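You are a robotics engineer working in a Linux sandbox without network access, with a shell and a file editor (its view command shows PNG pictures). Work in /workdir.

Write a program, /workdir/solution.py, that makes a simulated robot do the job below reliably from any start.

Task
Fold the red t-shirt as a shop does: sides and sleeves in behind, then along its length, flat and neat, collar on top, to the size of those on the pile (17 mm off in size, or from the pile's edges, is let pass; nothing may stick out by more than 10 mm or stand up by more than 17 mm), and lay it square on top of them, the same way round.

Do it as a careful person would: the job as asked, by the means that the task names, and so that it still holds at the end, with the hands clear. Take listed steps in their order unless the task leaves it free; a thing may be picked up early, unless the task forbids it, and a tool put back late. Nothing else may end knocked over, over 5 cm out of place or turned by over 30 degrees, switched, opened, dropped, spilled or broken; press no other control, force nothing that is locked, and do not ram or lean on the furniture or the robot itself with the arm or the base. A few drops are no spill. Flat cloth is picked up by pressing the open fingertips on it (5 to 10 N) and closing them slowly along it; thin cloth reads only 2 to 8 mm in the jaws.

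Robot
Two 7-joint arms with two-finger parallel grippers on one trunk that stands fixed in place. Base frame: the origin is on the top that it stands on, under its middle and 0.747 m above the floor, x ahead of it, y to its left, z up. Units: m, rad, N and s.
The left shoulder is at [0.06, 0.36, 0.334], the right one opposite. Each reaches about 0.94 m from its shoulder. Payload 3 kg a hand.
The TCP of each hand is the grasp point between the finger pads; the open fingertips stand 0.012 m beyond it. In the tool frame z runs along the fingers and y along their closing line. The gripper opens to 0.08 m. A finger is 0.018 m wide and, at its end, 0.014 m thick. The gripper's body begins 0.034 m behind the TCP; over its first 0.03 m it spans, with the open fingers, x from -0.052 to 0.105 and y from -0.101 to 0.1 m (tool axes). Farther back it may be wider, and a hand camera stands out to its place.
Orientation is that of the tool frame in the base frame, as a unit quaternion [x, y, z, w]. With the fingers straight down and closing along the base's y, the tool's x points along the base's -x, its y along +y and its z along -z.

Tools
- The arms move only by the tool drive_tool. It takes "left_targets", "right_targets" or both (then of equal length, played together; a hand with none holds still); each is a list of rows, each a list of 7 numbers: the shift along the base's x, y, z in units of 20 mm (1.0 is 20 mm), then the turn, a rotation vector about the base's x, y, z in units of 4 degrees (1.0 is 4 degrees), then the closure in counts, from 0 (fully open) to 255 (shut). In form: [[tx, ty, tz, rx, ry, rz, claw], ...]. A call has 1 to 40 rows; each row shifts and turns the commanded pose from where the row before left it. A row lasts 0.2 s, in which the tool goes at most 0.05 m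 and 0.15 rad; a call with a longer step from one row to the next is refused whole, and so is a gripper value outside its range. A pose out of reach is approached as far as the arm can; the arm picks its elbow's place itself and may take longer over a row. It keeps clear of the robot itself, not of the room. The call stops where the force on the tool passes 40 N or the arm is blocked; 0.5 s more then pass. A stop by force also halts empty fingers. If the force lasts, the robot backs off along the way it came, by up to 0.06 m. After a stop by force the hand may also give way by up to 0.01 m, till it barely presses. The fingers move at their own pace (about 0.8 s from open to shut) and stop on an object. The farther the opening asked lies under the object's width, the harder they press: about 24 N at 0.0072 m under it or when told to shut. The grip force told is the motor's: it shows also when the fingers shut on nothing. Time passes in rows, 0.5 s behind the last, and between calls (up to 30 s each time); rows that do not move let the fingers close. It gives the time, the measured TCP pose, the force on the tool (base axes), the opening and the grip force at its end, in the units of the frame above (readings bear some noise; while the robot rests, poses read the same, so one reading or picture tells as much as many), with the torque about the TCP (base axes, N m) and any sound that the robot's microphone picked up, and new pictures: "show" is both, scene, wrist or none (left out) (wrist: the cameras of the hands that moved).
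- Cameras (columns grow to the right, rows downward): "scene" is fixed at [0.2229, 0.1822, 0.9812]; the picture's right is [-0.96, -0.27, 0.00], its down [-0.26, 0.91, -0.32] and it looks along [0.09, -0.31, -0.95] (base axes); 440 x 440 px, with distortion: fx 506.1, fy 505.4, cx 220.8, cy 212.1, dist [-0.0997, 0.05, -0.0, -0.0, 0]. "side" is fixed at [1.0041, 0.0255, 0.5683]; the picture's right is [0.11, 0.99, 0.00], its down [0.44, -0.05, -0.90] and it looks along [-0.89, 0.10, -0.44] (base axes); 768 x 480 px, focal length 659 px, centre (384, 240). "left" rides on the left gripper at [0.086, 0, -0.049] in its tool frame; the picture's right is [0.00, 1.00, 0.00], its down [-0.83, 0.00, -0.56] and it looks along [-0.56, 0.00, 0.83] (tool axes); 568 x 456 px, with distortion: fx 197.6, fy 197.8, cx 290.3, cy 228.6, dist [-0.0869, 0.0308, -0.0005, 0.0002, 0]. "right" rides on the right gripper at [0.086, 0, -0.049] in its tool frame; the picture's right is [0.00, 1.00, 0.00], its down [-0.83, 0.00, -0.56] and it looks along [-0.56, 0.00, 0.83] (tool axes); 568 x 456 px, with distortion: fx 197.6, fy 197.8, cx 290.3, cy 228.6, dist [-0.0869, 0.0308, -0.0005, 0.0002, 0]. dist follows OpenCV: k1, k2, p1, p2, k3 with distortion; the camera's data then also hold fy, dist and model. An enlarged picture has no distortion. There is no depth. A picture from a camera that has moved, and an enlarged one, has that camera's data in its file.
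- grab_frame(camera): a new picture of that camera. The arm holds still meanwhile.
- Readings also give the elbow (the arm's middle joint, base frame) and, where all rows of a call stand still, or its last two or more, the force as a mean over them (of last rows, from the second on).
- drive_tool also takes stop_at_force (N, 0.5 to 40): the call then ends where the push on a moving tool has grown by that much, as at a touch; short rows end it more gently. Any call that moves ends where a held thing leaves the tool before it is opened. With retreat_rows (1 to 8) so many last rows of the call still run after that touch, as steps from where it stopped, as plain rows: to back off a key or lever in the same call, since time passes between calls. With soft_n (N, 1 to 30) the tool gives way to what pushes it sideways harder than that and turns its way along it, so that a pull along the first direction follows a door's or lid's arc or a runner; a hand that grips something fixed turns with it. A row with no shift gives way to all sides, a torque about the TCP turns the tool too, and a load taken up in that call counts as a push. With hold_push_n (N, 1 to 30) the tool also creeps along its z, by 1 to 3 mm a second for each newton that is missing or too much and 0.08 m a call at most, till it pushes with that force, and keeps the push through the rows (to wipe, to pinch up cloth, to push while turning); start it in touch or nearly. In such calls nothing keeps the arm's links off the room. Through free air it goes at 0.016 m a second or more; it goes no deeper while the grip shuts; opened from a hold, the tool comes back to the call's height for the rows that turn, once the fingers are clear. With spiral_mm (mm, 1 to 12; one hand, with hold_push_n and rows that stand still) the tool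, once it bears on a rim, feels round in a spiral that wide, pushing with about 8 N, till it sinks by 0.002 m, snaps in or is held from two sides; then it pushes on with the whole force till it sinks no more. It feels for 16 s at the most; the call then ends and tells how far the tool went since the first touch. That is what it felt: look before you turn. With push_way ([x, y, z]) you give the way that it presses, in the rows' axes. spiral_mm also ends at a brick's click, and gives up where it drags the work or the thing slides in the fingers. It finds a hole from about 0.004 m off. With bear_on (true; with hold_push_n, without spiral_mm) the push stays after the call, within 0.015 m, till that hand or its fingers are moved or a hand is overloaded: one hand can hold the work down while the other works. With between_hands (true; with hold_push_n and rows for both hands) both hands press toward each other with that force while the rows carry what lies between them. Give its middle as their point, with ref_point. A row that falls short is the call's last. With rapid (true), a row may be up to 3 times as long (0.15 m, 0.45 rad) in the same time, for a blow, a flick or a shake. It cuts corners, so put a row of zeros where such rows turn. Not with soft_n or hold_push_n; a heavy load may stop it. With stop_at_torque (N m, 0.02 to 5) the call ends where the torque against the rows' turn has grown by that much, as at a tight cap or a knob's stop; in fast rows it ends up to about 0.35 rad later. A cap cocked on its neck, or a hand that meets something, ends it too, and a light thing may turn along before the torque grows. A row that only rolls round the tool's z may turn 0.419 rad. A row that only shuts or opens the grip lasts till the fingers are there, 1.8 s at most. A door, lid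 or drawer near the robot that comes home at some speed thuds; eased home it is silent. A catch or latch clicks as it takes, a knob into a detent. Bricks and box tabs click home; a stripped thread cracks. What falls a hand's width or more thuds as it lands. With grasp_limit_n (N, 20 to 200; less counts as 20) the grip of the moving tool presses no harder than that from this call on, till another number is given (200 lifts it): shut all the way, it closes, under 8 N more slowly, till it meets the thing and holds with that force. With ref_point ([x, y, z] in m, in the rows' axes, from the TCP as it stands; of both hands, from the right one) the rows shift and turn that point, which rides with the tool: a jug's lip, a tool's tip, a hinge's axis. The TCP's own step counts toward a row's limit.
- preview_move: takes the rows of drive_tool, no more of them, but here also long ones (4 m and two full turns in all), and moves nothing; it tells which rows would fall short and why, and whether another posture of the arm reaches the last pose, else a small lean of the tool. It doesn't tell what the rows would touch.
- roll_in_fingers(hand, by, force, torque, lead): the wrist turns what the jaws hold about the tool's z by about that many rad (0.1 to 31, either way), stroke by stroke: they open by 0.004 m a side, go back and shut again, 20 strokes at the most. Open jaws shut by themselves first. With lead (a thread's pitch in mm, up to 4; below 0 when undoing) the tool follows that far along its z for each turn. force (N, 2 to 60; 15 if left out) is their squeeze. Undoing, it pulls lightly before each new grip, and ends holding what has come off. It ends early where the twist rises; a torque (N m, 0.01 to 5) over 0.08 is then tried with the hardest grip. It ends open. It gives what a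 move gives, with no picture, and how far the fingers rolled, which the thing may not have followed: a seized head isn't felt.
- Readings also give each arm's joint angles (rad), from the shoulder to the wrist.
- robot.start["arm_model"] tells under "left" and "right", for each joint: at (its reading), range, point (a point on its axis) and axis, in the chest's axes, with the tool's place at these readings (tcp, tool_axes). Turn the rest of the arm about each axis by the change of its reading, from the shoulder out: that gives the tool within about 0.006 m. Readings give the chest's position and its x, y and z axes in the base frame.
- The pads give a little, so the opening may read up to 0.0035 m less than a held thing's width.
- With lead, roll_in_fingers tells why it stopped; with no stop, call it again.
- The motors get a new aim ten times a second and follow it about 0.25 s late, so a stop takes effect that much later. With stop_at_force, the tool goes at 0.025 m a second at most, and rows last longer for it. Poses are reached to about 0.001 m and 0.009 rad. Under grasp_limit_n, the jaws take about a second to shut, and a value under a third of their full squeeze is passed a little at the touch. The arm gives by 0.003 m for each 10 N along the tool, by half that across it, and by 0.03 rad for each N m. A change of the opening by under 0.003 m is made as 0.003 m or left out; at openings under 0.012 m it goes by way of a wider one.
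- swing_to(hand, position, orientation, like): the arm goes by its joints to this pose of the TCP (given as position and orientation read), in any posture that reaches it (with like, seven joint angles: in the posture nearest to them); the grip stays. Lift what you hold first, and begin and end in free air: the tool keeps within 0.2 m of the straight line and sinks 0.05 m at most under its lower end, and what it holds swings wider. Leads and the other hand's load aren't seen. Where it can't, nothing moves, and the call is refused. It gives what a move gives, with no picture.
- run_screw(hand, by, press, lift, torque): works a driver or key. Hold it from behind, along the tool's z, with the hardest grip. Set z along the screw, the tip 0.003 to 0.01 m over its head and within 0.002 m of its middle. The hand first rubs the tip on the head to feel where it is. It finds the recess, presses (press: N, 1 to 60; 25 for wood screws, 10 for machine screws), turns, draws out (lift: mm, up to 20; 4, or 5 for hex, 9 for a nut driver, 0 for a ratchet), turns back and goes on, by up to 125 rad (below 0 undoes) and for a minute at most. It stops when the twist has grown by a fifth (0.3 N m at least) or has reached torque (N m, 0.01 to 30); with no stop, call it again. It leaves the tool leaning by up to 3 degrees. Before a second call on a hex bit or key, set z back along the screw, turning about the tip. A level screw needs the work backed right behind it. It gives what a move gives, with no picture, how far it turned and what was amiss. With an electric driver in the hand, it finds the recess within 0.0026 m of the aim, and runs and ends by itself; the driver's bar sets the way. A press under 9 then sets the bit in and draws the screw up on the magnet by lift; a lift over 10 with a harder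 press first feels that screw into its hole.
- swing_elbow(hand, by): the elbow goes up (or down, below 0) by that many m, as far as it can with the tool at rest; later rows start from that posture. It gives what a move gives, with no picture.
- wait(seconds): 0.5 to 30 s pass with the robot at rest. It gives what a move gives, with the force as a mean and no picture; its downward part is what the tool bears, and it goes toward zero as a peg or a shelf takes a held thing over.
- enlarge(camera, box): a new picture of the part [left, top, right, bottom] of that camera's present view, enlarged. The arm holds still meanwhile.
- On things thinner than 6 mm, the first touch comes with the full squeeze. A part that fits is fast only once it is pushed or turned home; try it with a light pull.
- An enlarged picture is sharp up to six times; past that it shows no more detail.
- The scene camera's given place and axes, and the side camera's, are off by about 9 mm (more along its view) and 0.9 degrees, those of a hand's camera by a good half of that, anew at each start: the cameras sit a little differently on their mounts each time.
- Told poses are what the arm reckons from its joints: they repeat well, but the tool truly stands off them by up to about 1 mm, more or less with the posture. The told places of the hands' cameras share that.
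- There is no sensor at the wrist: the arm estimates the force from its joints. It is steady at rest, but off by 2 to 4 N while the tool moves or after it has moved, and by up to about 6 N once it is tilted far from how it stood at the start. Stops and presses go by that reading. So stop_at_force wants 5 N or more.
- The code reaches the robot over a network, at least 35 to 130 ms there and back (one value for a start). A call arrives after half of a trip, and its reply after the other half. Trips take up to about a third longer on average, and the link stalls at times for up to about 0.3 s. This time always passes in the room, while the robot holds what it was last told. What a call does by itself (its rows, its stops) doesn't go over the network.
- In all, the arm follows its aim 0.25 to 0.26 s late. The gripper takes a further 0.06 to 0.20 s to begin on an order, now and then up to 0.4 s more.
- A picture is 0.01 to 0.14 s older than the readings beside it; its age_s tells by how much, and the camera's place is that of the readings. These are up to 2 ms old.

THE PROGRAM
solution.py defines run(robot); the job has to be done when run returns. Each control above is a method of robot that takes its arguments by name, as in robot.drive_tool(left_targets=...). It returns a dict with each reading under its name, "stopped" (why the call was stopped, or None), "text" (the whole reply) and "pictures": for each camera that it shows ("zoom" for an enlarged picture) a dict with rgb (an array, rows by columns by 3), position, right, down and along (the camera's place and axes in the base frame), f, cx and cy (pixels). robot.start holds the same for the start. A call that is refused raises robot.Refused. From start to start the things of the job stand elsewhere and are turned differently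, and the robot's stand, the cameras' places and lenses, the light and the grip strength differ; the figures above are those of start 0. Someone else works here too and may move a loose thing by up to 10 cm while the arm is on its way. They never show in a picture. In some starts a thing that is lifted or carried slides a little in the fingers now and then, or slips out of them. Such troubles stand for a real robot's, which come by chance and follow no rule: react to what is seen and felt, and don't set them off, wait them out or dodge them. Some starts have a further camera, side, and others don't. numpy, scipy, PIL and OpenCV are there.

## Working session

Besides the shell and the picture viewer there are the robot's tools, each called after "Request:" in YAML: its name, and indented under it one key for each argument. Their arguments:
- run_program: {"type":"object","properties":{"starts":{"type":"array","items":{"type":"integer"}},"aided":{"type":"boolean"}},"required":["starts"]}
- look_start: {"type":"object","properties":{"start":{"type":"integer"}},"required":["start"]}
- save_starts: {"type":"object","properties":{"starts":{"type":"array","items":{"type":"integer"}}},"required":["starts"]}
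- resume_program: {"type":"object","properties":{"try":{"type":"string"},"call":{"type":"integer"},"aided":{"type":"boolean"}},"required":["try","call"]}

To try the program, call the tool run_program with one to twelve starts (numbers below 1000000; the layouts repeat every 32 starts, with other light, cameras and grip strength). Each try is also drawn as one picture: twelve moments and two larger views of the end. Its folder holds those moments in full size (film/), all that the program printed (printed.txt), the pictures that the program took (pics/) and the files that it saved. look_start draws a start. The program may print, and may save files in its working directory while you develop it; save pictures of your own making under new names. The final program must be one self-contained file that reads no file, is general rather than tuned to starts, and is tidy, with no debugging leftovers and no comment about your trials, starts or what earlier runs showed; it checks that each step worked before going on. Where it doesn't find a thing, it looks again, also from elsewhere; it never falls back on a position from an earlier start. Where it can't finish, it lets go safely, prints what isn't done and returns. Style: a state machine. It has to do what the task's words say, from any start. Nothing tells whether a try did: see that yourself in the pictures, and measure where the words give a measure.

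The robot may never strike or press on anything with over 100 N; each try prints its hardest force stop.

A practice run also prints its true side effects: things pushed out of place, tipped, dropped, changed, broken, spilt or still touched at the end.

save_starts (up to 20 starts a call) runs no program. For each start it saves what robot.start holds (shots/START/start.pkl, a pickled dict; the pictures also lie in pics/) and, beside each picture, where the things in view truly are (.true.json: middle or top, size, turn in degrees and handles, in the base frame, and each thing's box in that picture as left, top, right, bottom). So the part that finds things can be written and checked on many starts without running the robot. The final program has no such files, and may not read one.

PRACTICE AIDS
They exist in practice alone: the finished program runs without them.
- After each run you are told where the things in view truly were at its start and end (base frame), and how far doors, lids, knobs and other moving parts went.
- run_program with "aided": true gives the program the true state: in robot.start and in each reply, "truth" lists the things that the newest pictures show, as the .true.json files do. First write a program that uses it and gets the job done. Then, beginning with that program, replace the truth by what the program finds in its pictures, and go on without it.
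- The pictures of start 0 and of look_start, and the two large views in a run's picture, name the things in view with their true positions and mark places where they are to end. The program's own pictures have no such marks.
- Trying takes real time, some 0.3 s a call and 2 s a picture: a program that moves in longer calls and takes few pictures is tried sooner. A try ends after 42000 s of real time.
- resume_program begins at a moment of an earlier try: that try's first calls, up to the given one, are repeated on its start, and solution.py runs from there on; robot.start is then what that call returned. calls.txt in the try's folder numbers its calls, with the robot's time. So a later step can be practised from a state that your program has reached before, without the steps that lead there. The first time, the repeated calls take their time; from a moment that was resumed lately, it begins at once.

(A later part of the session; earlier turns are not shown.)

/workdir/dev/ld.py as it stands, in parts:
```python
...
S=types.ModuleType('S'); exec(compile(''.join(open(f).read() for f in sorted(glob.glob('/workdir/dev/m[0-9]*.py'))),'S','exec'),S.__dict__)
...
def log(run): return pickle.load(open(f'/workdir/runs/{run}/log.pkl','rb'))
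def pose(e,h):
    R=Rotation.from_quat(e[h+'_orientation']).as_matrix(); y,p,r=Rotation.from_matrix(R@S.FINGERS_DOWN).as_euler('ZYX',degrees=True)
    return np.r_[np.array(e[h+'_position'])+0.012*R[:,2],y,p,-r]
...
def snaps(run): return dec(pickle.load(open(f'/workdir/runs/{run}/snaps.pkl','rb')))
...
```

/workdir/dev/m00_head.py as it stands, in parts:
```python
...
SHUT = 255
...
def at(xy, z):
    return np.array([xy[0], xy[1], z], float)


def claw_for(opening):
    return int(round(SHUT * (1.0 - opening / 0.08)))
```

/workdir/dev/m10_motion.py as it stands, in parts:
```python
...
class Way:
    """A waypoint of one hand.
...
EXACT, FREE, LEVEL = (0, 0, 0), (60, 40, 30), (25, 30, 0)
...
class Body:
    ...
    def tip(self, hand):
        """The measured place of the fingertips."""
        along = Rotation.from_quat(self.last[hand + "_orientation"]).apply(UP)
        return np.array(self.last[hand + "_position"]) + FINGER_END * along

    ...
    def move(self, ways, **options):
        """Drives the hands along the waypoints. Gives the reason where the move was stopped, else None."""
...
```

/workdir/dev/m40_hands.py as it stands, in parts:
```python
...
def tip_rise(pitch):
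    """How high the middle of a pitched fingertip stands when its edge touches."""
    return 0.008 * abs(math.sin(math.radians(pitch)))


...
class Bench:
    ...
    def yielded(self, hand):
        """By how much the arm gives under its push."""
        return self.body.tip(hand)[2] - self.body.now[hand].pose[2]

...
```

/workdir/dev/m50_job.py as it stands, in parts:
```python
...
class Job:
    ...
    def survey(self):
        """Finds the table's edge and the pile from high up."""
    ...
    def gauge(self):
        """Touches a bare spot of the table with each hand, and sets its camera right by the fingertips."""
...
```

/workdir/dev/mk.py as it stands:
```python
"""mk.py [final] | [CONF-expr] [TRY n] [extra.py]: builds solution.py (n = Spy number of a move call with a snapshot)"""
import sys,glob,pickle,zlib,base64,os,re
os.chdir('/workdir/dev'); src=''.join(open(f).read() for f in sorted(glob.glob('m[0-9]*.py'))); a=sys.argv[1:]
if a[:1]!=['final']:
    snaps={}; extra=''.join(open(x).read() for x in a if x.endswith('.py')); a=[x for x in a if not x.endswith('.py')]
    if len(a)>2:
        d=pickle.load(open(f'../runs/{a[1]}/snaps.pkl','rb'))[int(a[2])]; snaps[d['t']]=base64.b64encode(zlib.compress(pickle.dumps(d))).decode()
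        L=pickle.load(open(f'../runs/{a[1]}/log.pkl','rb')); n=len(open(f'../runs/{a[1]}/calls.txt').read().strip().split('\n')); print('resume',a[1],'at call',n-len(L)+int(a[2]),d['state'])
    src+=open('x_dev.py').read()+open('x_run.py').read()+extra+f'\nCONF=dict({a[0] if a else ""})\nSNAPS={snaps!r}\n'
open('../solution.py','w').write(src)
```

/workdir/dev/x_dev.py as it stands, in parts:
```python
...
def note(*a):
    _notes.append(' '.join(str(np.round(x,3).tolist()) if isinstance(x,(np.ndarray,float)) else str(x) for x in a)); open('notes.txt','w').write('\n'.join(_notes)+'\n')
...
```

```bash
cd /workdir/runs; for s in 32 33 35 36 39 54; do echo == $s; tail -n +7 031_start$s/notes.txt | grep -v "inspect\|PRINT" | cut -c1-170; done; cd ../dev; python3 ov.py 5 031_start36 031_start54
```

```text
== 32
#26 (m22) draw_out t 22.8 w 19 open 0.22 top 0.058
   plan 0 of 6 cost 1.6 s 0.1 r [0.378, -0.028][136, -8]->[0.363, -0.295, 0.013][142, -6, -16]
   press r z0.0017 y0.0037 F[-1.1, -2.5, 8.3]
   shut 0.004
#40 (m36) spread t 54.3 w 143 open 0.49 top 0.041
   plan 0 of 8 cost 1.6 s 0.1 l [0.375, 0.185][-15, 11]->[0.496, 0.24, 0.013][-9, 5, -2] r [0.364, -0.289][12, 17]->[0.496, -0.24, 0.013][11, 5, 0]
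   press l z0.0018 y0.0038 F[-1.4, 1.8, 5.5] r z0.0012 y0.0032 F[-5.3, 0.5, 27.5]
STOP 48 stopped in row 2 (right hand): the force on the tool passed its limit at 50 N (the readings are from after the stop); the commanded pose is now the measured one
   shut 0.005 0.016
#48 (m48) recover t 64.7 w 173 open 0.49 top 0.043
#56 (m52) spread t 72.5 w 208 open 0.49 top 0.041
   plan 0 of 8 cost 1.7 s 0.1 l [0.376, 0.187][-11, 11]->[0.496, 0.237, 0.013][-5, 4, -2] r [0.355, -0.281][-8, 16]->[0.496, -0.237, 0.013][-10, 4, 2]
STOP 62 stopped in row 2 (right hand): the force on the tool passed its limit at 78 N (the readings are from after the stop); the commanded pose is now the measured one
#62 (m62) recover t 79.5 w 228 open 0.49 top 0.04
HALT
END t 79.5 w 228
== 33
#26 (m22) draw_out t 25.4 w 20 open 0.22 top 0.063
   plan 0 of 6 cost 1.2 s 0.1 r [0.253, 0.028][103, 4]->[0.363, -0.295, 0.018][108, 4, -16]
   press r z0.0036 y0.0026 F[-1.0, 1.1, 7.5]
   shut 0.005
#39 (m35) draw_out t 54.8 w 160 open 0.29 top 0.043
   plan 0 of 6 cost 1.0 s 0.2 l [0.326, 0.014][-79, 3]->[0.363, 0.295, 0.018][-84, 11, 15]
   press l z0.0023 y0.0043 F[-1.6, 1.6, 8.9]
   shut 0.006
#53 (m49) spread t 86.2 w 281 open 0.33 top 0.047
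   plan 0 of 8 cost 1.8 s 0.1 l [0.363, 0.3][-1, 17]->[0.465, 0.22, 0.018][-2, 8, -1] r [0.375, -0.127][-10, 7]->[0.465, -0.22, 0.018][-16, 4, 5]
   press l z0.0050 y0.0040 F[-1.5, 2.4, 9.4] r z0.0052 y0.0042 F[-0.5, -0.4, 8.8]
   shut 0.005 0.004
#67 (m63) draw_out t 108.1 w 393 open 0.29 top 0.048
   plan 0 of 6 cost 7.3 s 0.2 r [0.474, -0.229][-71, -7]->[0.363, -0.295, 0.018][156, -17, 8]
   press r z0.0037 y0.0027 F[-2.7, -0.4, 3.8]
   shut 0.004
#82 (m78) spread t 143.6 w 534 open 0.35 top 0.041
   plan 0 of 8 cost 1.8 s 0.1 l [0.412, 0.097][-27, 3]->[0.465, 0.22, 0.018][-21, 8, 0] r [0.383, -0.323][-16, 15]->[0.465, -0.22, 0.018][-16, 7, 3]
   press l z0.0042 y0.0032 F[-3.1, 2.6, 10.5] r z0.0029 y0.0049 F[1.4, 0.4, 5.5]
   shut 0.003 0.003
#96 (m92) lay_by_hem t 163.5 w 632 open 0.52 top 0.039
   plan 0 of 12 cost 4.0 s 0.6 l [0.315, 0.149][-71, 14]->[0.16, 0.138, 0.01][-85, 28, -11] r [0.304, -0.127][44, 11]->[0.16, -0.138, 0.01][22, 37, -12]
   press l z0.0023 y0.0024 F[1.4, 1.2, 4.8] r z0.0028 y0.0028 F[-0.3, 0.0, 4.3]
STOP 102 stopped in row 2 (left hand): the force on the tool passed its limit at 48 N (the readings are from after the stop); the commanded pose is now the measured one
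   shut 0.003 0.004
#102 (m102) recover t 175.8 w 665 open 0.51 top 0.041
#110 (m106) lay_by_hem t 183.2 w 693 open 0.53 top 0.041
   plan 0 of 12 cost 4.1 s 0.5 l [0.318, 0.147][-73, 13]->[0.16, 0.137, 0.01][-86, 27, -11] r [0.303, -0.126][45, 11]->[0.16, -0.137, 0.01][23, 36, -13]
   press l z0.0021 y0.0021 F[-0.3, 2.3, 6.2] r z0.0021 y0.0021 F[-2.1, -1.9, 11.6]
   shut 0.002 0.004
#123 (m119) fold_side t 209.8 w 796 open 0.95 top 0.022
HALT
END t 209.8 w 796
== 35
#26 (m22) draw_out t 23.5 w 19 open 0.22 top 0.061
   plan 0 of 6 cost 1.3 s 0.1 r [0.273, -0.03][116, 9]->[0.358, -0.331, 0.016][127, -2, -19]
   press r z0.0048 y0.0038 F[0.1, -1.4, 11.8]
   shut 0.002
#39 (m35) draw_out t 49.6 w 127 open 0.32 top 0.041
   plan 0 of 6 cost 2.4 s 0.2 l [0.302, 0.04][-87, 6]->[0.292, 0.693, 0.016][-94, 0, 16]
   press l z0.0017 y0.0037 F[-1.1, 0.9, 10.3]
   shut 0.003
#53 (m49) lay_by_hem t 73.8 w 234 open 0.41 top 0.09
   noplan 12 not enough reach for the right arm near [-0.03 -0.18  0.04]
#53 (m49) recover t 73.8 w 265 open 0.41 top 0.09
#58 (m54) lay_by_hem t 105.0 w 282 open 0.41 top 0.09
   noplan 12 not enough reach for the right arm near [-0.03 -0.18  0.04]
#58 (m54) recover t 105.0 w 313 open 0.41 top 0.09
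HALT
END t 105.0 w 313
== 36
#26 (m22) draw_out t 22.4 w 19 open 0.22 top 0.061
#26 (m22) gather t 22.4 w 19 open 0.22 top 0.061
   plan 0 of 2 cost 0.2 s 0.0 r [0.22, -0.08][60, 14]->[0.325, 0.0, 0.037][60, 0, 0]
   press r z0.0159 y0.0029 F[-0.8, -3.5, 9.4]
   shut 0.007
#41 (m37) draw_out t 41.5 w 134 open 0.21 top 0.061
   plan 0 of 6 cost 1.1 s 0.2 r [0.216, 0.078][131, 2]->[0.528, -0.264, 0.017][106, 3, -2]
   press r z0.0019 y0.0039 F[-2.1, -1.6, 5.1]
   shut 0.003
#55 (m51) spread t 73.0 w 269 open 0.38 top 0.042
   plan 0 of 8 cost 2.0 s 0.2 l [0.353, 0.105][20, 9]->[0.549, 0.249, 0.017][27, -3, -3] r [0.536, -0.28][34, 7]->[0.626, -0.184, 0.017][34, 1, 0]
   press l z0.0019 y0.0039 F[-1.2, 0.5, 8.8] r z0.0053 y0.0043 F[-2.7, -1.5, 8.5]
   shut 0.003 0.004
#69 (m65) spread t 92.4 w 365 open 0.59 top 0.041
   plan 0 of 8 cost 5.3 s 0.4 l [0.333, 0.103][-159, -9]->[0.549, 0.249, 0.017][-217, -1, 27] r [0.608, -0.181][38, 1]->[0.626, -0.184, 0.017][41, 1, 0]
   press l z0.0019 y0.0039 F[-1.1, -0.5, 4.4] r z0.0045 y0.0035 F[-2.5, -1.4, 6.7]
   shut 0.004 0.007
#84 (m80) lay_by_hem t 124.3 w 507 open 0.64 top 0.045
   plan 0 of 12 cost 3.6 s 0.8 l [0.338, 0.083][-27, 8]->[0.099, 0.124, 0.009][-2, 36, -10] r [0.415, -0.181][65, 7]->[0.146, -0.146, 0.009][41, 37, -10]
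   press l z0.0023 y0.0023 F[-1.1, -1.2, 7.1] r z0.0023 y0.0023 F[-3.8, 0.5, 4.8]
   shut 0.002 0.004
#96 (m92) fold_side t 148.9 w 634 open 0.86 top 0.019
   plan 0 of 8 cost 1.0 s 0.2 l [0.139, -0.15][-173, -5]->[0.128, -0.09, 0.011][-178, -11, 0] r [0.464, -0.13][10, 1]->[0.44, 0.004, 0.011][9, 1, 0]
   press l z0.0033 y0.0033 F[0.6, 1.2, 6.3] r z0.0034 y0.0034 F[-4.0, -1.7, 10.8]
   shut 0.003 0.002
#104 (m104) check_folds t 163.0 w 683 open 0.72 top 0.027
#109 (m105) fold_side t 168.2 w 688 open 0.72 top 0.027
   plan 1 of 8 cost 17.6 s 0.3 l [0.395, 0.208][12, 13]->[0.432, 0.056, 0.011][9, 7, 0] r [0.096, 0.09][192, -17]->[0.111, 0.027, 0.011][184, -24, -2]
   press l z0.0035 y0.0036 F[0.5, 1.7, 6.9] r z0.0025 y0.0024 F[-0.2, -1.6, 3.5]
   shut 0.004 0.003
#117 (m117) check_folds t 184.3 w 742 open 0.53 top 0.031
#122 (m118) fold_length t 189.5 w 747 open 0.53 top 0.031
HALT
END t 189.5 w 747
== 39
#26 (m22) draw_out t 23.2 w 19 open 0.22 top 0.06
#26 (m22) gather t 23.2 w 19 open 0.22 top 0.06
   plan 0 of 2 cost 0.3 s 0.0 r [0.206, -0.103][60, 17]->[0.325, 0.0, 0.036][60, 0, 0]
   press r z0.0109 y0.0029 F[-1.7, -1.3, 10.6]
   shut 0.008
#42 (m38) draw_out t 42.8 w 138 open 0.22 top 0.066
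   plan 0 of 6 cost 1.1 s 0.2 r [0.363, 0.036][42, 1]->[0.363, -0.295, 0.016][53, 18, -7]
   press r z0.0021 y0.0041 F[0.5, -0.4, 7.8]
   shut 0.004
#56 (m52) lay_by_hem t 72.3 w 274 open 0.42 top 0.043
   plan 0 of 12 cost 3.3 s 0.9 l [0.48, -0.08][-74, 1]->[0.124, 0.124, 0.008][-13, 30, -11] r [0.361, -0.326][33, 20]->[0.171, -0.145, 0.008][42, 36, -11]
   press l z0.0021 y0.0021 F[-1.5, 0.9, 3.0] r z0.0080 y0.0080 F[-5.0, -0.2, 29.6]
   shut 0.004 0.003
#68 (m64) draw_out t 98.9 w 428 open 0.52 top 0.032
   plan 0 of 6 cost 1.2 s 0.1 r [0.139, 0.175][115, -5]->[0.363, -0.295, 0.016][122, 1, -18]
   press r z0.0022 y0.0042 F[0.8, -1.3, 10.6]
   shut 0.005
#82 (m78) draw_out t 130.2 w 561 open 0.41 top 0.066
HALT
END t 130.2 w 561
== 54
#26 (m22) draw_out t 23.4 w 20 open 0.22 top 0.057
   plan 0 of 6 cost 1.3 s 0.2 r [0.251, -0.075][97, 11]->[0.363, -0.295, 0.013][105, 6, -18]
   press r z0.0024 y0.0044 F[0.4, -0.3, 7.1]
   shut 0.003
#40 (m36) spread t 48.3 w 121 open 0.5 top 0.031
   plan 0 of 8 cost 1.7 s 0.1 l [0.45, 0.148][-39, 3]->[0.497, 0.219, 0.013][-36, 3, -1] r [0.357, -0.29][4, 18]->[0.458, -0.232, 0.013][4, 9, 1]
   press l z0.0019 y0.0039 F[-0.3, 0.0, 5.4] r z0.0028 y0.0048 F[-0.8, -0.8, 2.1]
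   shut 0.004 0.003
#54 (m50) spread t 67.5 w 211 open 0.52 top 0.035
   plan 0 of 8 cost 2.7 s 0.3 l [0.329, 0.139][4, 10]->[0.496, 0.213, 0.013][16, 1, -5] r [0.46, -0.235][15, 5]->[0.458, -0.225, 0.013][14, 8, 1]
   press l z0.0015 y0.0036 F[-1.7, 2.4, 16.2] r z0.0040 y0.0030 F[-1.8, -0.1, 7.7]
   shut 0.002 0.003
#69 (m65) lay_by_hem t 92.7 w 326 open 0.59 top 0.039
   plan 0 of 12 cost 4.7 s 0.7 l [0.354, 0.169][-78, 11]->[0.172, 0.141, 0.005][-90, 27, -11] r [0.3, -0.11][37, 11]->[0.148, -0.142, 0.005][22, 36, -13]
   press l z0.0022 y0.0022 F[-2.8, 0.1, 9.1] r z0.0023 y0.0023 F[-2.4, -0.7, 6.5]
   shut 0.002 0.003
#82 (m78) fold_side t 120.0 w 426 open 0.96 top 0.008
   plan 0 of 8 cost 2.1 s 0.2 l [0.141, -0.147][3, 4]->[0.148, -0.058, 0.007][18, 14, -2] r [0.449, -0.258][-5, 6]->[0.47, 0.001, 0.007][-6, 1, 0]
   press l z0.0019 y0.0039 F[-1.1, 0.5, 11.5] r z0.0021 y0.0021 F[-2.0, -0.8, 2.6]
   shut 0.004 0.004
#90 (m90) check_folds t 138.4 w 511 open 0.72 top 0.022
#96 (m92) fold_side t 142.5 w 515 open 0.72 top 0.022
   plan 0 of 8 cost 0.7 s 0.1 l [0.488, 0.201][-4, 2]->[0.47, -0.059, 0.007][-4, 0, 0] r [0.169, 0.134][-7, 0]->[0.164, 0.06, 0.007][-14, 3, 2]
   press l z0.0017 y0.0037 F[-0.7, 0.3, 9.6] r z0.0023 y0.0024 F[-1.1, -1.4, 6.8]
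   shut 0.002 0.002
#105 (m105) check_folds t 167.5 w 640 open 0.53 top 0.024
#111 (m107) fold_length t 171.8 w 645 open 0.53 top 0.024
HALT
END t 171.8 w 645
```

View /workdir/v/a.png

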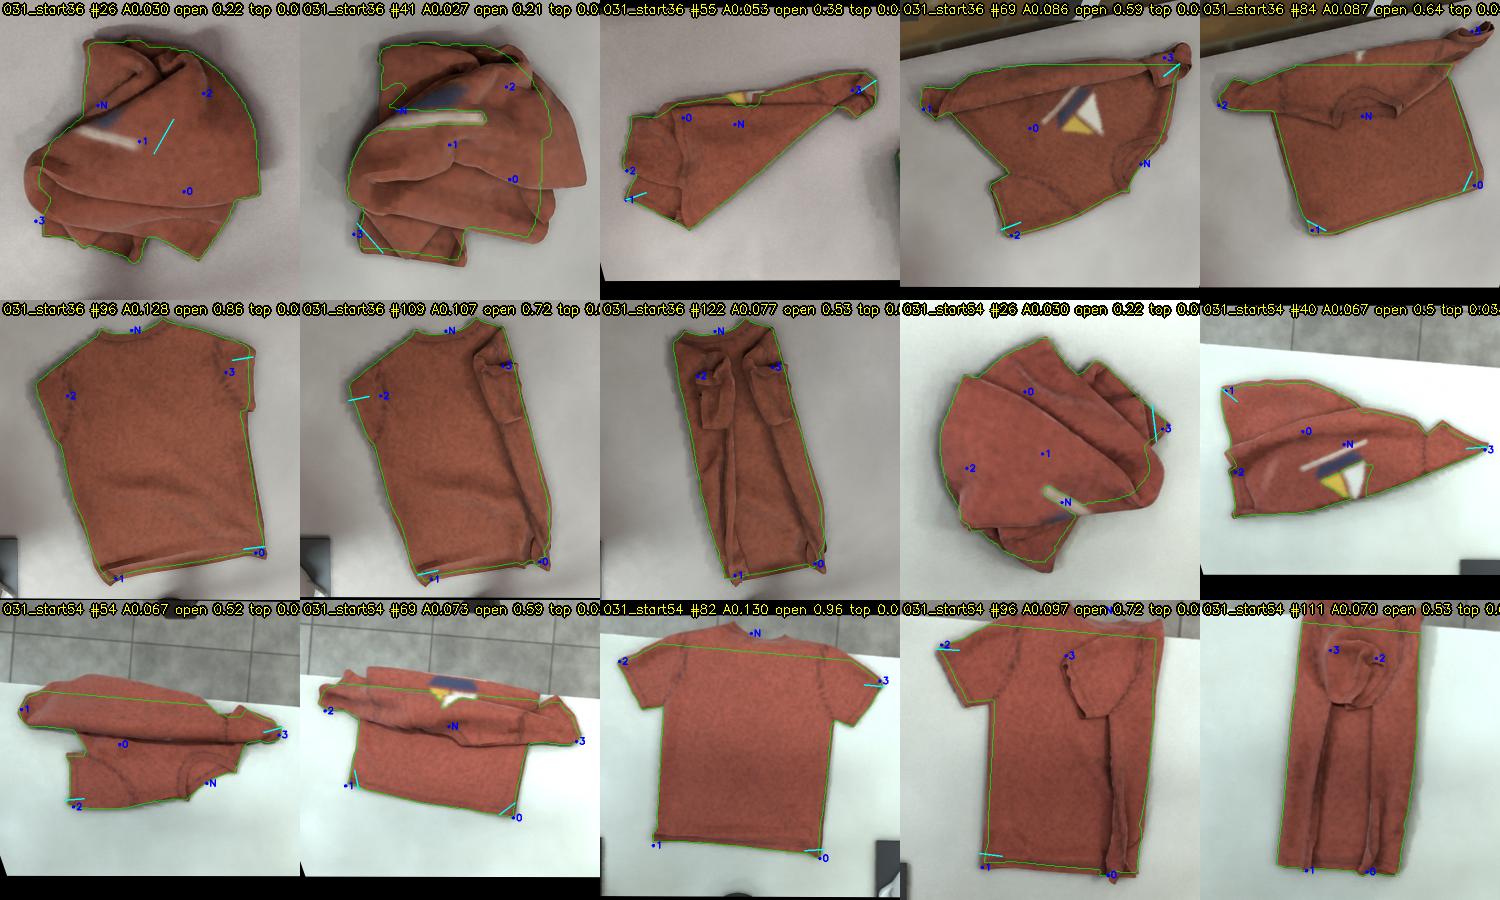

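```bash
cd /workdir/dev; cat > calls.py <<'EOF'
from ld import *
run=sys.argv[1]; L=log(run); tb=[v for v in snaps(run).values()][-1]['bench']['table'].height
for n in map(int,sys.argv[2:]):
    e=L[n-1]
    if e['call']!='drive_tool': print(n,e['call']); continue
    for h in S.HANDS:
        if h+'_targets' in e['kw']:
            p=pose(e,h); print(n,h[0],np.round(p[:2],3).tolist(),f'z{p[2]-tb:.4f}',np.round(p[3:],1).tolist(),'F',e[h+'_ft_force'],'T',e[h+'_ft_torque'],'o',e[h+'_opening'],'dz',[round(r[2]*20,1) for r in e['kw'][h+'_targets']][:12],e['kw'][h+'_targets'][-1][6],(e['stopped'] or '')[:20])
EOF
python3 calls.py 031_start32 45 46 47 48 60 61 62; python3 calls.py 031_start33 100 101 102; python3 ov.py 5 031_start32:1,2 031_start33:1,2,3,4,5,6,8 031_start35:1,2,3 031_start39:2,3,4
```

```text
45 l [0.375, 0.185] z0.0080 [-14.4, 11.2, -0.1] F [0.8, 1.9, 0.3] T [-0.11, 0.19, 0.13] o 0.0359 dz [-20.1, -20.1, -20.1, -7.5, -7.5, -2.3, -2.3, -2.3] 140 
45 r [0.364, -0.289] z0.0088 [11.9, 16.9, -0.1] F [0.4, -0.1, 1.0] T [-0.12, 0.08, -0.09] o 0.0361 dz [-19.9, -19.9, -19.9, -7.5, -7.5, -2.3, -2.3, -2.3] 140 
46 l [0.375, 0.185] z0.0039 [-14.4, 11.2, -0.1] F [0.0, 1.6, 1.5] T [-0.18, 0.24, 0.17] o 0.0357 dz [-2.5, -2.5] 140 
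46 r [0.364, -0.289] z0.0045 [12.0, 16.8, -0.4] F [0.0, -0.2, 1.7] T [-0.01, 0.15, -0.16] o 0.0361 dz [-2.5, -2.5] 140 
47 l [0.375, 0.185] z0.0034 [-14.4, 11.1, 0.1] F [-1.4, 1.8, 5.5] T [-0.34, 0.18, 0.09] o 0.0357 dz [-1.5, -1.5] 140 
47 r [0.364, -0.289] z0.0036 [12.2, 16.7, -0.7] F [-5.3, 0.5, 27.5] T [0.37, 0.02, -0.02] o 0.0361 dz [-1.5, -1.5] 140 
48 l [0.375, 0.184] z0.0034 [-14.9, 10.9, 0.8] F [-0.7, -0.4, 1.9] T [-0.05, 0.08, -0.03] o 0.0046 dz [0.8, 0.0, 11.0] 255 stopped in row 2 (ri
48 r [0.365, -0.288] z0.0058 [12.3, 16.7, -1.0] F [0.8, -0.2, 1.2] T [-0.01, 0.02, -0.25] o 0.0164 dz [0.2, 0.0, 11.0] 255 stopped in row 2 (ri
60 l [0.377, 0.188] z0.0074 [-10.4, 11.2, -0.1] F [-0.6, 0.5, -1.1] T [-0.14, 0.14, 0.07] o 0.0363 dz [-20.2, -20.2, -20.2, -7.5, -7.5, -2.3, -2.3, -2.3] 140 
60 r [0.356, -0.282] z0.0066 [-8.4, 16.8, 0.4] F [-1.1, 2.2, 0.1] T [-0.12, -0.17, -0.15] o 0.0361 dz [-19.9, -19.9, -19.9, -7.5, -7.5, -2.3, -2.3, -2.3] 140 
61 l [0.377, 0.188] z0.0039 [-10.4, 11.2, -0.1] F [-1.0, -0.1, 1.8] T [-0.11, 0.11, 0.14] o 0.0363 dz [-2.5, -2.5] 140 
61 r [0.356, -0.281] z0.0038 [-8.3, 16.6, 0.2] F [-5.5, 1.9, 23.1] T [0.56, -0.42, -0.08] o 0.0361 dz [-2.5, -2.5] 140 
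62 l [0.378, 0.187] z0.0040 [-10.5, 11.2, 0.2] F [0.2, 0.3, 0.4] T [-0.14, -0.01, 0.08] o 0.0273 dz [-1.5, -1.5] 140 stopped in row 2 (ri
62 r [0.357, -0.281] z0.0034 [-8.0, 16.4, -0.7] F [2.3, -2.2, 20.2] T [0.43, 0.03, -0.09] o 0.0359 dz [-1.5, -1.5] 140 stopped in row 2 (ri
100 grab_frame
101 l [0.316, 0.149] z0.0043 [-71.4, 13.9, 0.1] F [1.4, 1.2, 4.8] T [-0.18, 0.18, 0.32] o 0.0302 dz [-22.1, -22.1, -22.1, -7.5, -7.5, -2.3, -2.3, -2.3] 159 
101 r [0.305, -0.126] z0.0044 [44.1, 11.1, -0.2] F [-0.3, 0.0, 4.3] T [-0.09, 0.03, -0.02] o 0.0298 dz [-22.2, -22.2, -22.2, -7.5, -7.5, -2.3, -2.3, -2.3] 159 
102 l [0.316, 0.148] z0.0042 [-71.7, 13.8, 0.2] F [-0.2, -0.2, 7.2] T [-0.21, 0.03, 0.17] o 0.0026 dz [0.0, 0.0, 11.0] 255 stopped in row 2 (le
102 r [0.304, -0.126] z0.0041 [44.1, 10.9, 0.0] F [-0.9, 1.5, 5.5] T [-0.03, -0.15, -0.02] o 0.0036 dz [0.0, 0.0, 11.0] 255 stopped in row 2 (le
```

View /workdir/v/a.png

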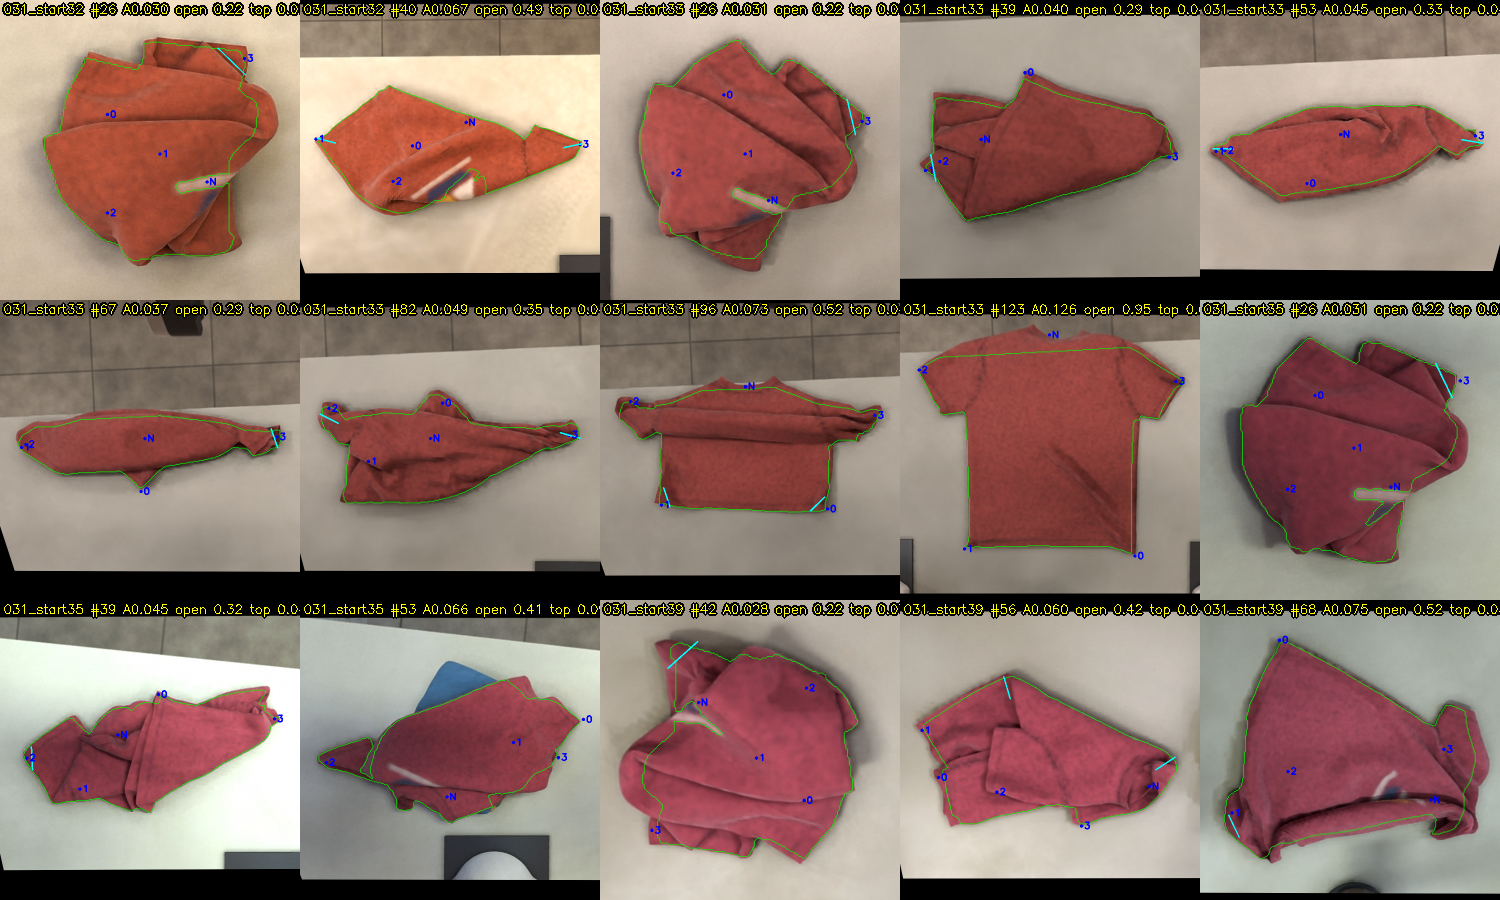

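```bash
cd /workdir/dev; python3 - <<'EOF'
from ld import *
for s in (32,33,35,36,39,54):
    b=list(snaps(f'031_start{s}').values())[-1]['bench']; p=b['pile']; print(s,p.middle.round(3),round(p.frame.angle),p.size.round(3),round(p.match,2),round(b['table'].far,3),[round(f,2) for _,f in b['table'].sides])
EOF
cat > c1.py <<'EOF'
def go(job):
    b=job.body; r=job.bench.robot; job.survey(); job.gauge(); lv=b.table; h='right'
    def rd(tag): note('  ',tag,f"z{b.tip(h)[2]-lv-tip_rise(b.now[h].pose[4]):.4f} y{job.bench.yielded(h):.4f} F{b.last[h+'_ft_force'][2]}")
    for xy,yaw,pitch in(((0.36,-0.285),5,17),((0.3,-0.3),14,28),((0.44,-0.2),20,0)):
        xy=np.array(xy); z=lv+tip_rise(pitch); note('AT',xy,pitch)
        job.bench.go({h:Way(at(xy,z+0.05),yaw,pitch,give=EXACT,claw=claw_for(0.03))})
        b.move({h:[Way(at(xy,z+0.004),speed=0.05)]}); rd('free')
        for d in (0.001,0,-0.001,-0.002,-0.003):
            if b.move({h:[Way(at(xy,z+d),speed=0.008)]}): break
            F=[b.last[h+'_ft_force'][2]]
            for k in range(3 if d<0 else 0): b.move({h:[Way(b.now[h].pose[:3]+[0,0,1e-5])]}); F.append(b.last[h+'_ft_force'][2])
            rd(f'd{d} {F}')
        b.move({h:[Way(at(xy,z+0.004),speed=0.05)]})
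        b.move({h:[Way(rows=5)]},hold_push_n=6); rd('hold6')
        b.move({h:[Way(claw=int(c)) for c in np.linspace(claw_for(0.03),SHUT,7)]},hold_push_n=6); rd('hold6 shut')
        b.move({h:[Way(at(xy,z+0.05),claw=claw_for(0.03))]})
EOF
python3 mk.py "go=go" c1.py
```

```text
32 [0.279 0.494] 162 [0.215 0.173] 0.92 0.536 [np.float64(0.76), np.float64(0.51)]
33 [0.214 0.567] 174 [0.217 0.174] 0.89 0.516 [np.float64(0.44), np.float64(0.47)]
35 [0.334 0.4  ] 154 [0.216 0.174] 0.86 0.468 [np.float64(0.81), np.float64(0.49)]
36 [ 0.347 -0.434] 9 [0.218 0.165] 0.92 0.68 [np.float64(0.49), np.float64(0.81)]
39 [ 0.377 -0.517] 345 [0.211 0.172] 0.83 0.708 [np.float64(0.62), np.float64(0.44)]
54 [0.295 0.496] 157 [0.215 0.171] 0.92 0.516 [np.float64(0.75), np.float64(0.54)]
```

Request:
run_program:
  starts: [32,33,54]
  aided: true

```text
start 32: the program ran to its end; ended at 81 s after 82 calls; force stops 0; side effects: none; picture: runs/032_start32/film.png
truly, at the start (base frame, m): red t-shirt middle [0.292, 0.045, 0.014], its own corners (two of the hem, then the upper outer ends) [[0.328, 0.087, -0.004], [0.291, 0.038, -0.006], [0.236, 0.087, -0.006], [0.38, -0.041, -0.006]], the middle of its top edge [0.265, -0.006, -0.005], 22% lying open; folded blue t-shirt middle [0.279, 0.497, 0.045], turned 71.0 degrees; folded yellow t-shirt middle [0.271, 0.503, 0.023], turned 72.0 degrees; folded green t-shirt middle [0.275, 0.494, 0.003], turned 70.0 degrees
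truly, at the end (base frame, m): red t-shirt middle [0.292, 0.045, 0.014], its own corners (two of the hem, then the upper outer ends) [[0.328, 0.087, -0.004], [0.291, 0.038, -0.006], [0.236, 0.087, -0.006], [0.38, -0.041, -0.006]], the middle of its top edge [0.265, -0.006, -0.005], 22% lying open

start 33: the program ran to its end; ended at 88 s after 82 calls; force stops 1, the hardest at 49 N; side effects: none; picture: runs/032_start33/film.png
truly, at the start (base frame, m): red t-shirt middle [0.221, 0.137, 0.02], its own corners (two of the hem, then the upper outer ends) [[0.274, 0.153, 0.001], [0.216, 0.132, 0.0], [0.197, 0.203, -0.001], [0.248, 0.017, -0.001]], the middle of its top edge [0.17, 0.109, 0.0], 22% lying open; folded blue t-shirt middle [0.216, 0.567, 0.05], turned 83.0 degrees; folded yellow t-shirt middle [0.206, 0.577, 0.029], turned 84.0 degrees; folded green t-shirt middle [0.212, 0.57, 0.008], turned 81.0 degrees
truly, at the end (base frame, m): red t-shirt middle [0.221, 0.137, 0.02], its own corners (two of the hem, then the upper outer ends) [[0.274, 0.153, 0.001], [0.216, 0.132, 0.0], [0.197, 0.203, -0.001], [0.248, 0.017, -0.001]], the middle of its top edge [0.17, 0.109, 0.0], 22% lying open

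start 54: the program ran to its end; ended at 83 s after 82 calls; force stops 1, the hardest at 40 N; side effects: none; picture: runs/032_start54/film.png
truly, at the start (base frame, m): red t-shirt middle [0.226, 0.037, 0.014], its own corners (two of the hem, then the upper outer ends) [[0.281, 0.049, -0.005], [0.221, 0.032, -0.006], [0.207, 0.105, -0.006], [0.245, -0.084, -0.006]], the middle of its top edge [0.174, 0.013, -0.006], 22% lying open; folded blue t-shirt middle [0.293, 0.499, 0.044], turned 67.0 degrees; folded yellow t-shirt middle [0.286, 0.506, 0.023], turned 68.0 degrees; folded green t-shirt middle [0.289, 0.497, 0.003], turned 65.0 degrees
truly, at the end (base frame, m): red t-shirt middle [0.226, 0.037, 0.014], its own corners (two of the hem, then the upper outer ends) [[0.281, 0.049, -0.005], [0.221, 0.032, -0.006], [0.207, 0.105, -0.006], [0.245, -0.084, -0.006]], the middle of its top edge [0.174, 0.013, -0.006], 22% lying open
```

```bash
cd /workdir/runs; for s in 32 33 54; do echo == $s; tail -n +7 032_start$s/notes.txt | grep -v "press\|  shut" | cut -c1-90 | tr -s ' ' | tr '\n' ';' | sed 's/AT/\nAT/g'; echo; done
```

```text
== 32

AT [0.36, -0.285] 17; free z0.0035 y-0.0005 F-0.5; d0.001 [-1.3] z0.0013 y0.0003 F-1.3; d0 [-0.1] z0.0005 y0.0005 F-0.1; d-0.001 [3.6, 3.4, 3.4, 3.4] z0.0004 y0.0013 F3.4; d-0.002 [7.1, 6.9, 6.9, 6.9] z0.0004 y0.0023 F6.9; d-0.003 [10.0, 10.2, 10.3, 10.3] z0.0003 y0.0032 F10.3; hold6 z0.0002 y0.0000 F6.8; hold6 shut z0.0002 y0.0000 F7.9;
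AT [0.3, -0.3] 28; free z0.0022 y-0.0018 F0.0; d0.001 [2.7] z0.0004 y-0.0006 F2.7; d0 [7.7] z0.0004 y0.0004 F7.7; d-0.001 [10.9, 11.1, 11.2, 11.2] z0.0004 y0.0014 F11.2; d-0.002 [14.3, 14.9, 14.9, 14.9] z0.0004 y0.0024 F14.9; d-0.003 [18.9, 18.7, 18.7, 18.7] z0.0004 y0.0034 F18.7; hold6 z0.0003 y0.0000 F6.7; hold6 shut z0.0003 y0.0000 F5.1;
AT [0.44, -0.2] 0; free z0.0032 y-0.0008 F-1.6; d0.001 [0.4] z0.0002 y-0.0008 F0.4; d0 [3.1] z0.0001 y0.0001 F3.1; d-0.001 [6.2, 6.0, 5.9, 6.0] z0.0001 y0.0010 F6.0; d-0.002 [9.2, 8.9, 8.9, 8.9] z0.0001 y0.0020 F8.9; d-0.003 [11.5, 11.6, 11.7, 11.7] z0.0001 y0.0030 F11.7; hold6 z-0.0002 y0.0000 F4.3; hold6 shut z-0.0001 y0.0000 F7.9;END t 81.3 w 54;
== 33

AT [0.36, -0.285] 17; free z0.0037 y-0.0003 F-0.2; d0.001 [0.2] z0.0008 y-0.0002 F0.2; d0 [1.3] z0.0003 y0.0003 F1.3; d-0.001 [3.7, 3.8, 3.8, 3.8] z0.0002 y0.0012 F3.8; d-0.002 [7.1, 7.3, 7.2, 7.3] z0.0002 y0.0022 F7.3; d-0.003 [11.0, 10.7, 10.7, 10.6] z0.0002 y0.0032 F10.6; hold6 z0.0001 y0.0000 F6.8; hold6 shut z-0.0001 y0.0000 F6.9;
AT [0.3, -0.3] 28; free z0.0016 y-0.0024 F2.0; d0.001 [5.7] z0.0004 y-0.0006 F5.7; d0 [10.1] z0.0004 y0.0004 F10.1; d-0.001 [13.8, 13.9, 13.8, 13.8] z0.0004 y0.0014 F13.8; d-0.002 [18.1, 17.7, 17.6, 17.6] z0.0004 y0.0024 F17.6; d-0.003 [21.3, 21.4, 21.4, 21.4] z0.0004 y0.0034 F21.4; hold6 z0.0001 y0.0000 F7.5; hold6 shut z0.0001 y0.0000 F9.2;
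AT [0.44, -0.2] 0; free z0.0023 y-0.0017 F0.8; d0.001 [0.9] z0.0001 y-0.0009 F0.9; d0 [3.3] z0.0000 y0.0000 F3.3; d-0.001 [6.8, 6.9, 6.9, 6.9] z0.0000 y0.0010 F6.9; d-0.002 [9.6, 9.7, 9.7, 9.7] z0.0000 y0.0020 F9.7; d-0.003 [12.7, 12.6, 12.5, 12.4] z0.0000 y0.0030 F12.4; hold6 z-0.0002 y0.0000 F6.4;STOP 81 stopped in row 4 (right hand): the force on the tool passed its limit at 49 N (the; hold6 shut z-0.0002 y0.0000 F0.5;END t 88.2 w 56;
== 54
 touch r [0.3864, -0.112, -0.0059] F[-0.9, -0.3, 1.0];
AT [0.36, -0.285] 17; free z0.0043 y0.0003 F0.9; d0.001 [0.9] z0.0015 y0.0005 F0.9; d0 [1.5] z0.0005 y0.0005 F1.5; d-0.001 [2.3, 3.0, 3.0, 2.9] z0.0002 y0.0011 F2.9; d-0.002 [7.2, 7.9, 7.9, 8.0] z0.0002 y0.0021 F8.0; d-0.003 [11.1, 11.4, 11.3, 11.2] z0.0001 y0.0030 F11.2; hold6 z0.0003 y0.0000 F5.8; hold6 shut z0.0001 y0.0000 F6.4;
AT [0.3, -0.3] 28; free z0.0015 y-0.0025 F-0.1; d0.001 [4.6] z0.0001 y-0.0009 F4.6; d0 [10.2] z0.0000 y0.0000 F10.2; d-0.001 [10.9, 11.0, 11.1, 11.1] z0.0000 y0.0010 F11.1; d-0.002 [14.5, 14.8, 14.9, 14.9] z0.0000 y0.0020 F14.9; d-0.003 [18.4, 18.7, 18.5, 18.6] z0.0000 y0.0030 F18.6; hold6 z0.0005 y0.0000 F6.7; hold6 shut z0.0004 y0.0000 F5.4;
AT [0.44, -0.2] 0; free z0.0010 y-0.0030 F1.9; d0.001 [6.1] z-0.0000 y-0.0010 F6.1; d0 [10.5] z-0.0000 y-0.0000 F10.5; d-0.001 [13.3, 13.4, 13.3, 13.4] z-0.0001 y0.0008 F13.4; d-0.002 [16.9, 16.4, 16.3, 16.4] z-0.0001 y0.0018 F16.4; d-0.003 [18.7, 19.0, 19.3, 19.3] z-0.0001 y0.0028 F19.3; hold6 z0.0001 y0.0000 F5.6; hold6 shut z-0.0001 y0.0000 F6.3;END t 83.4 w 54;
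```

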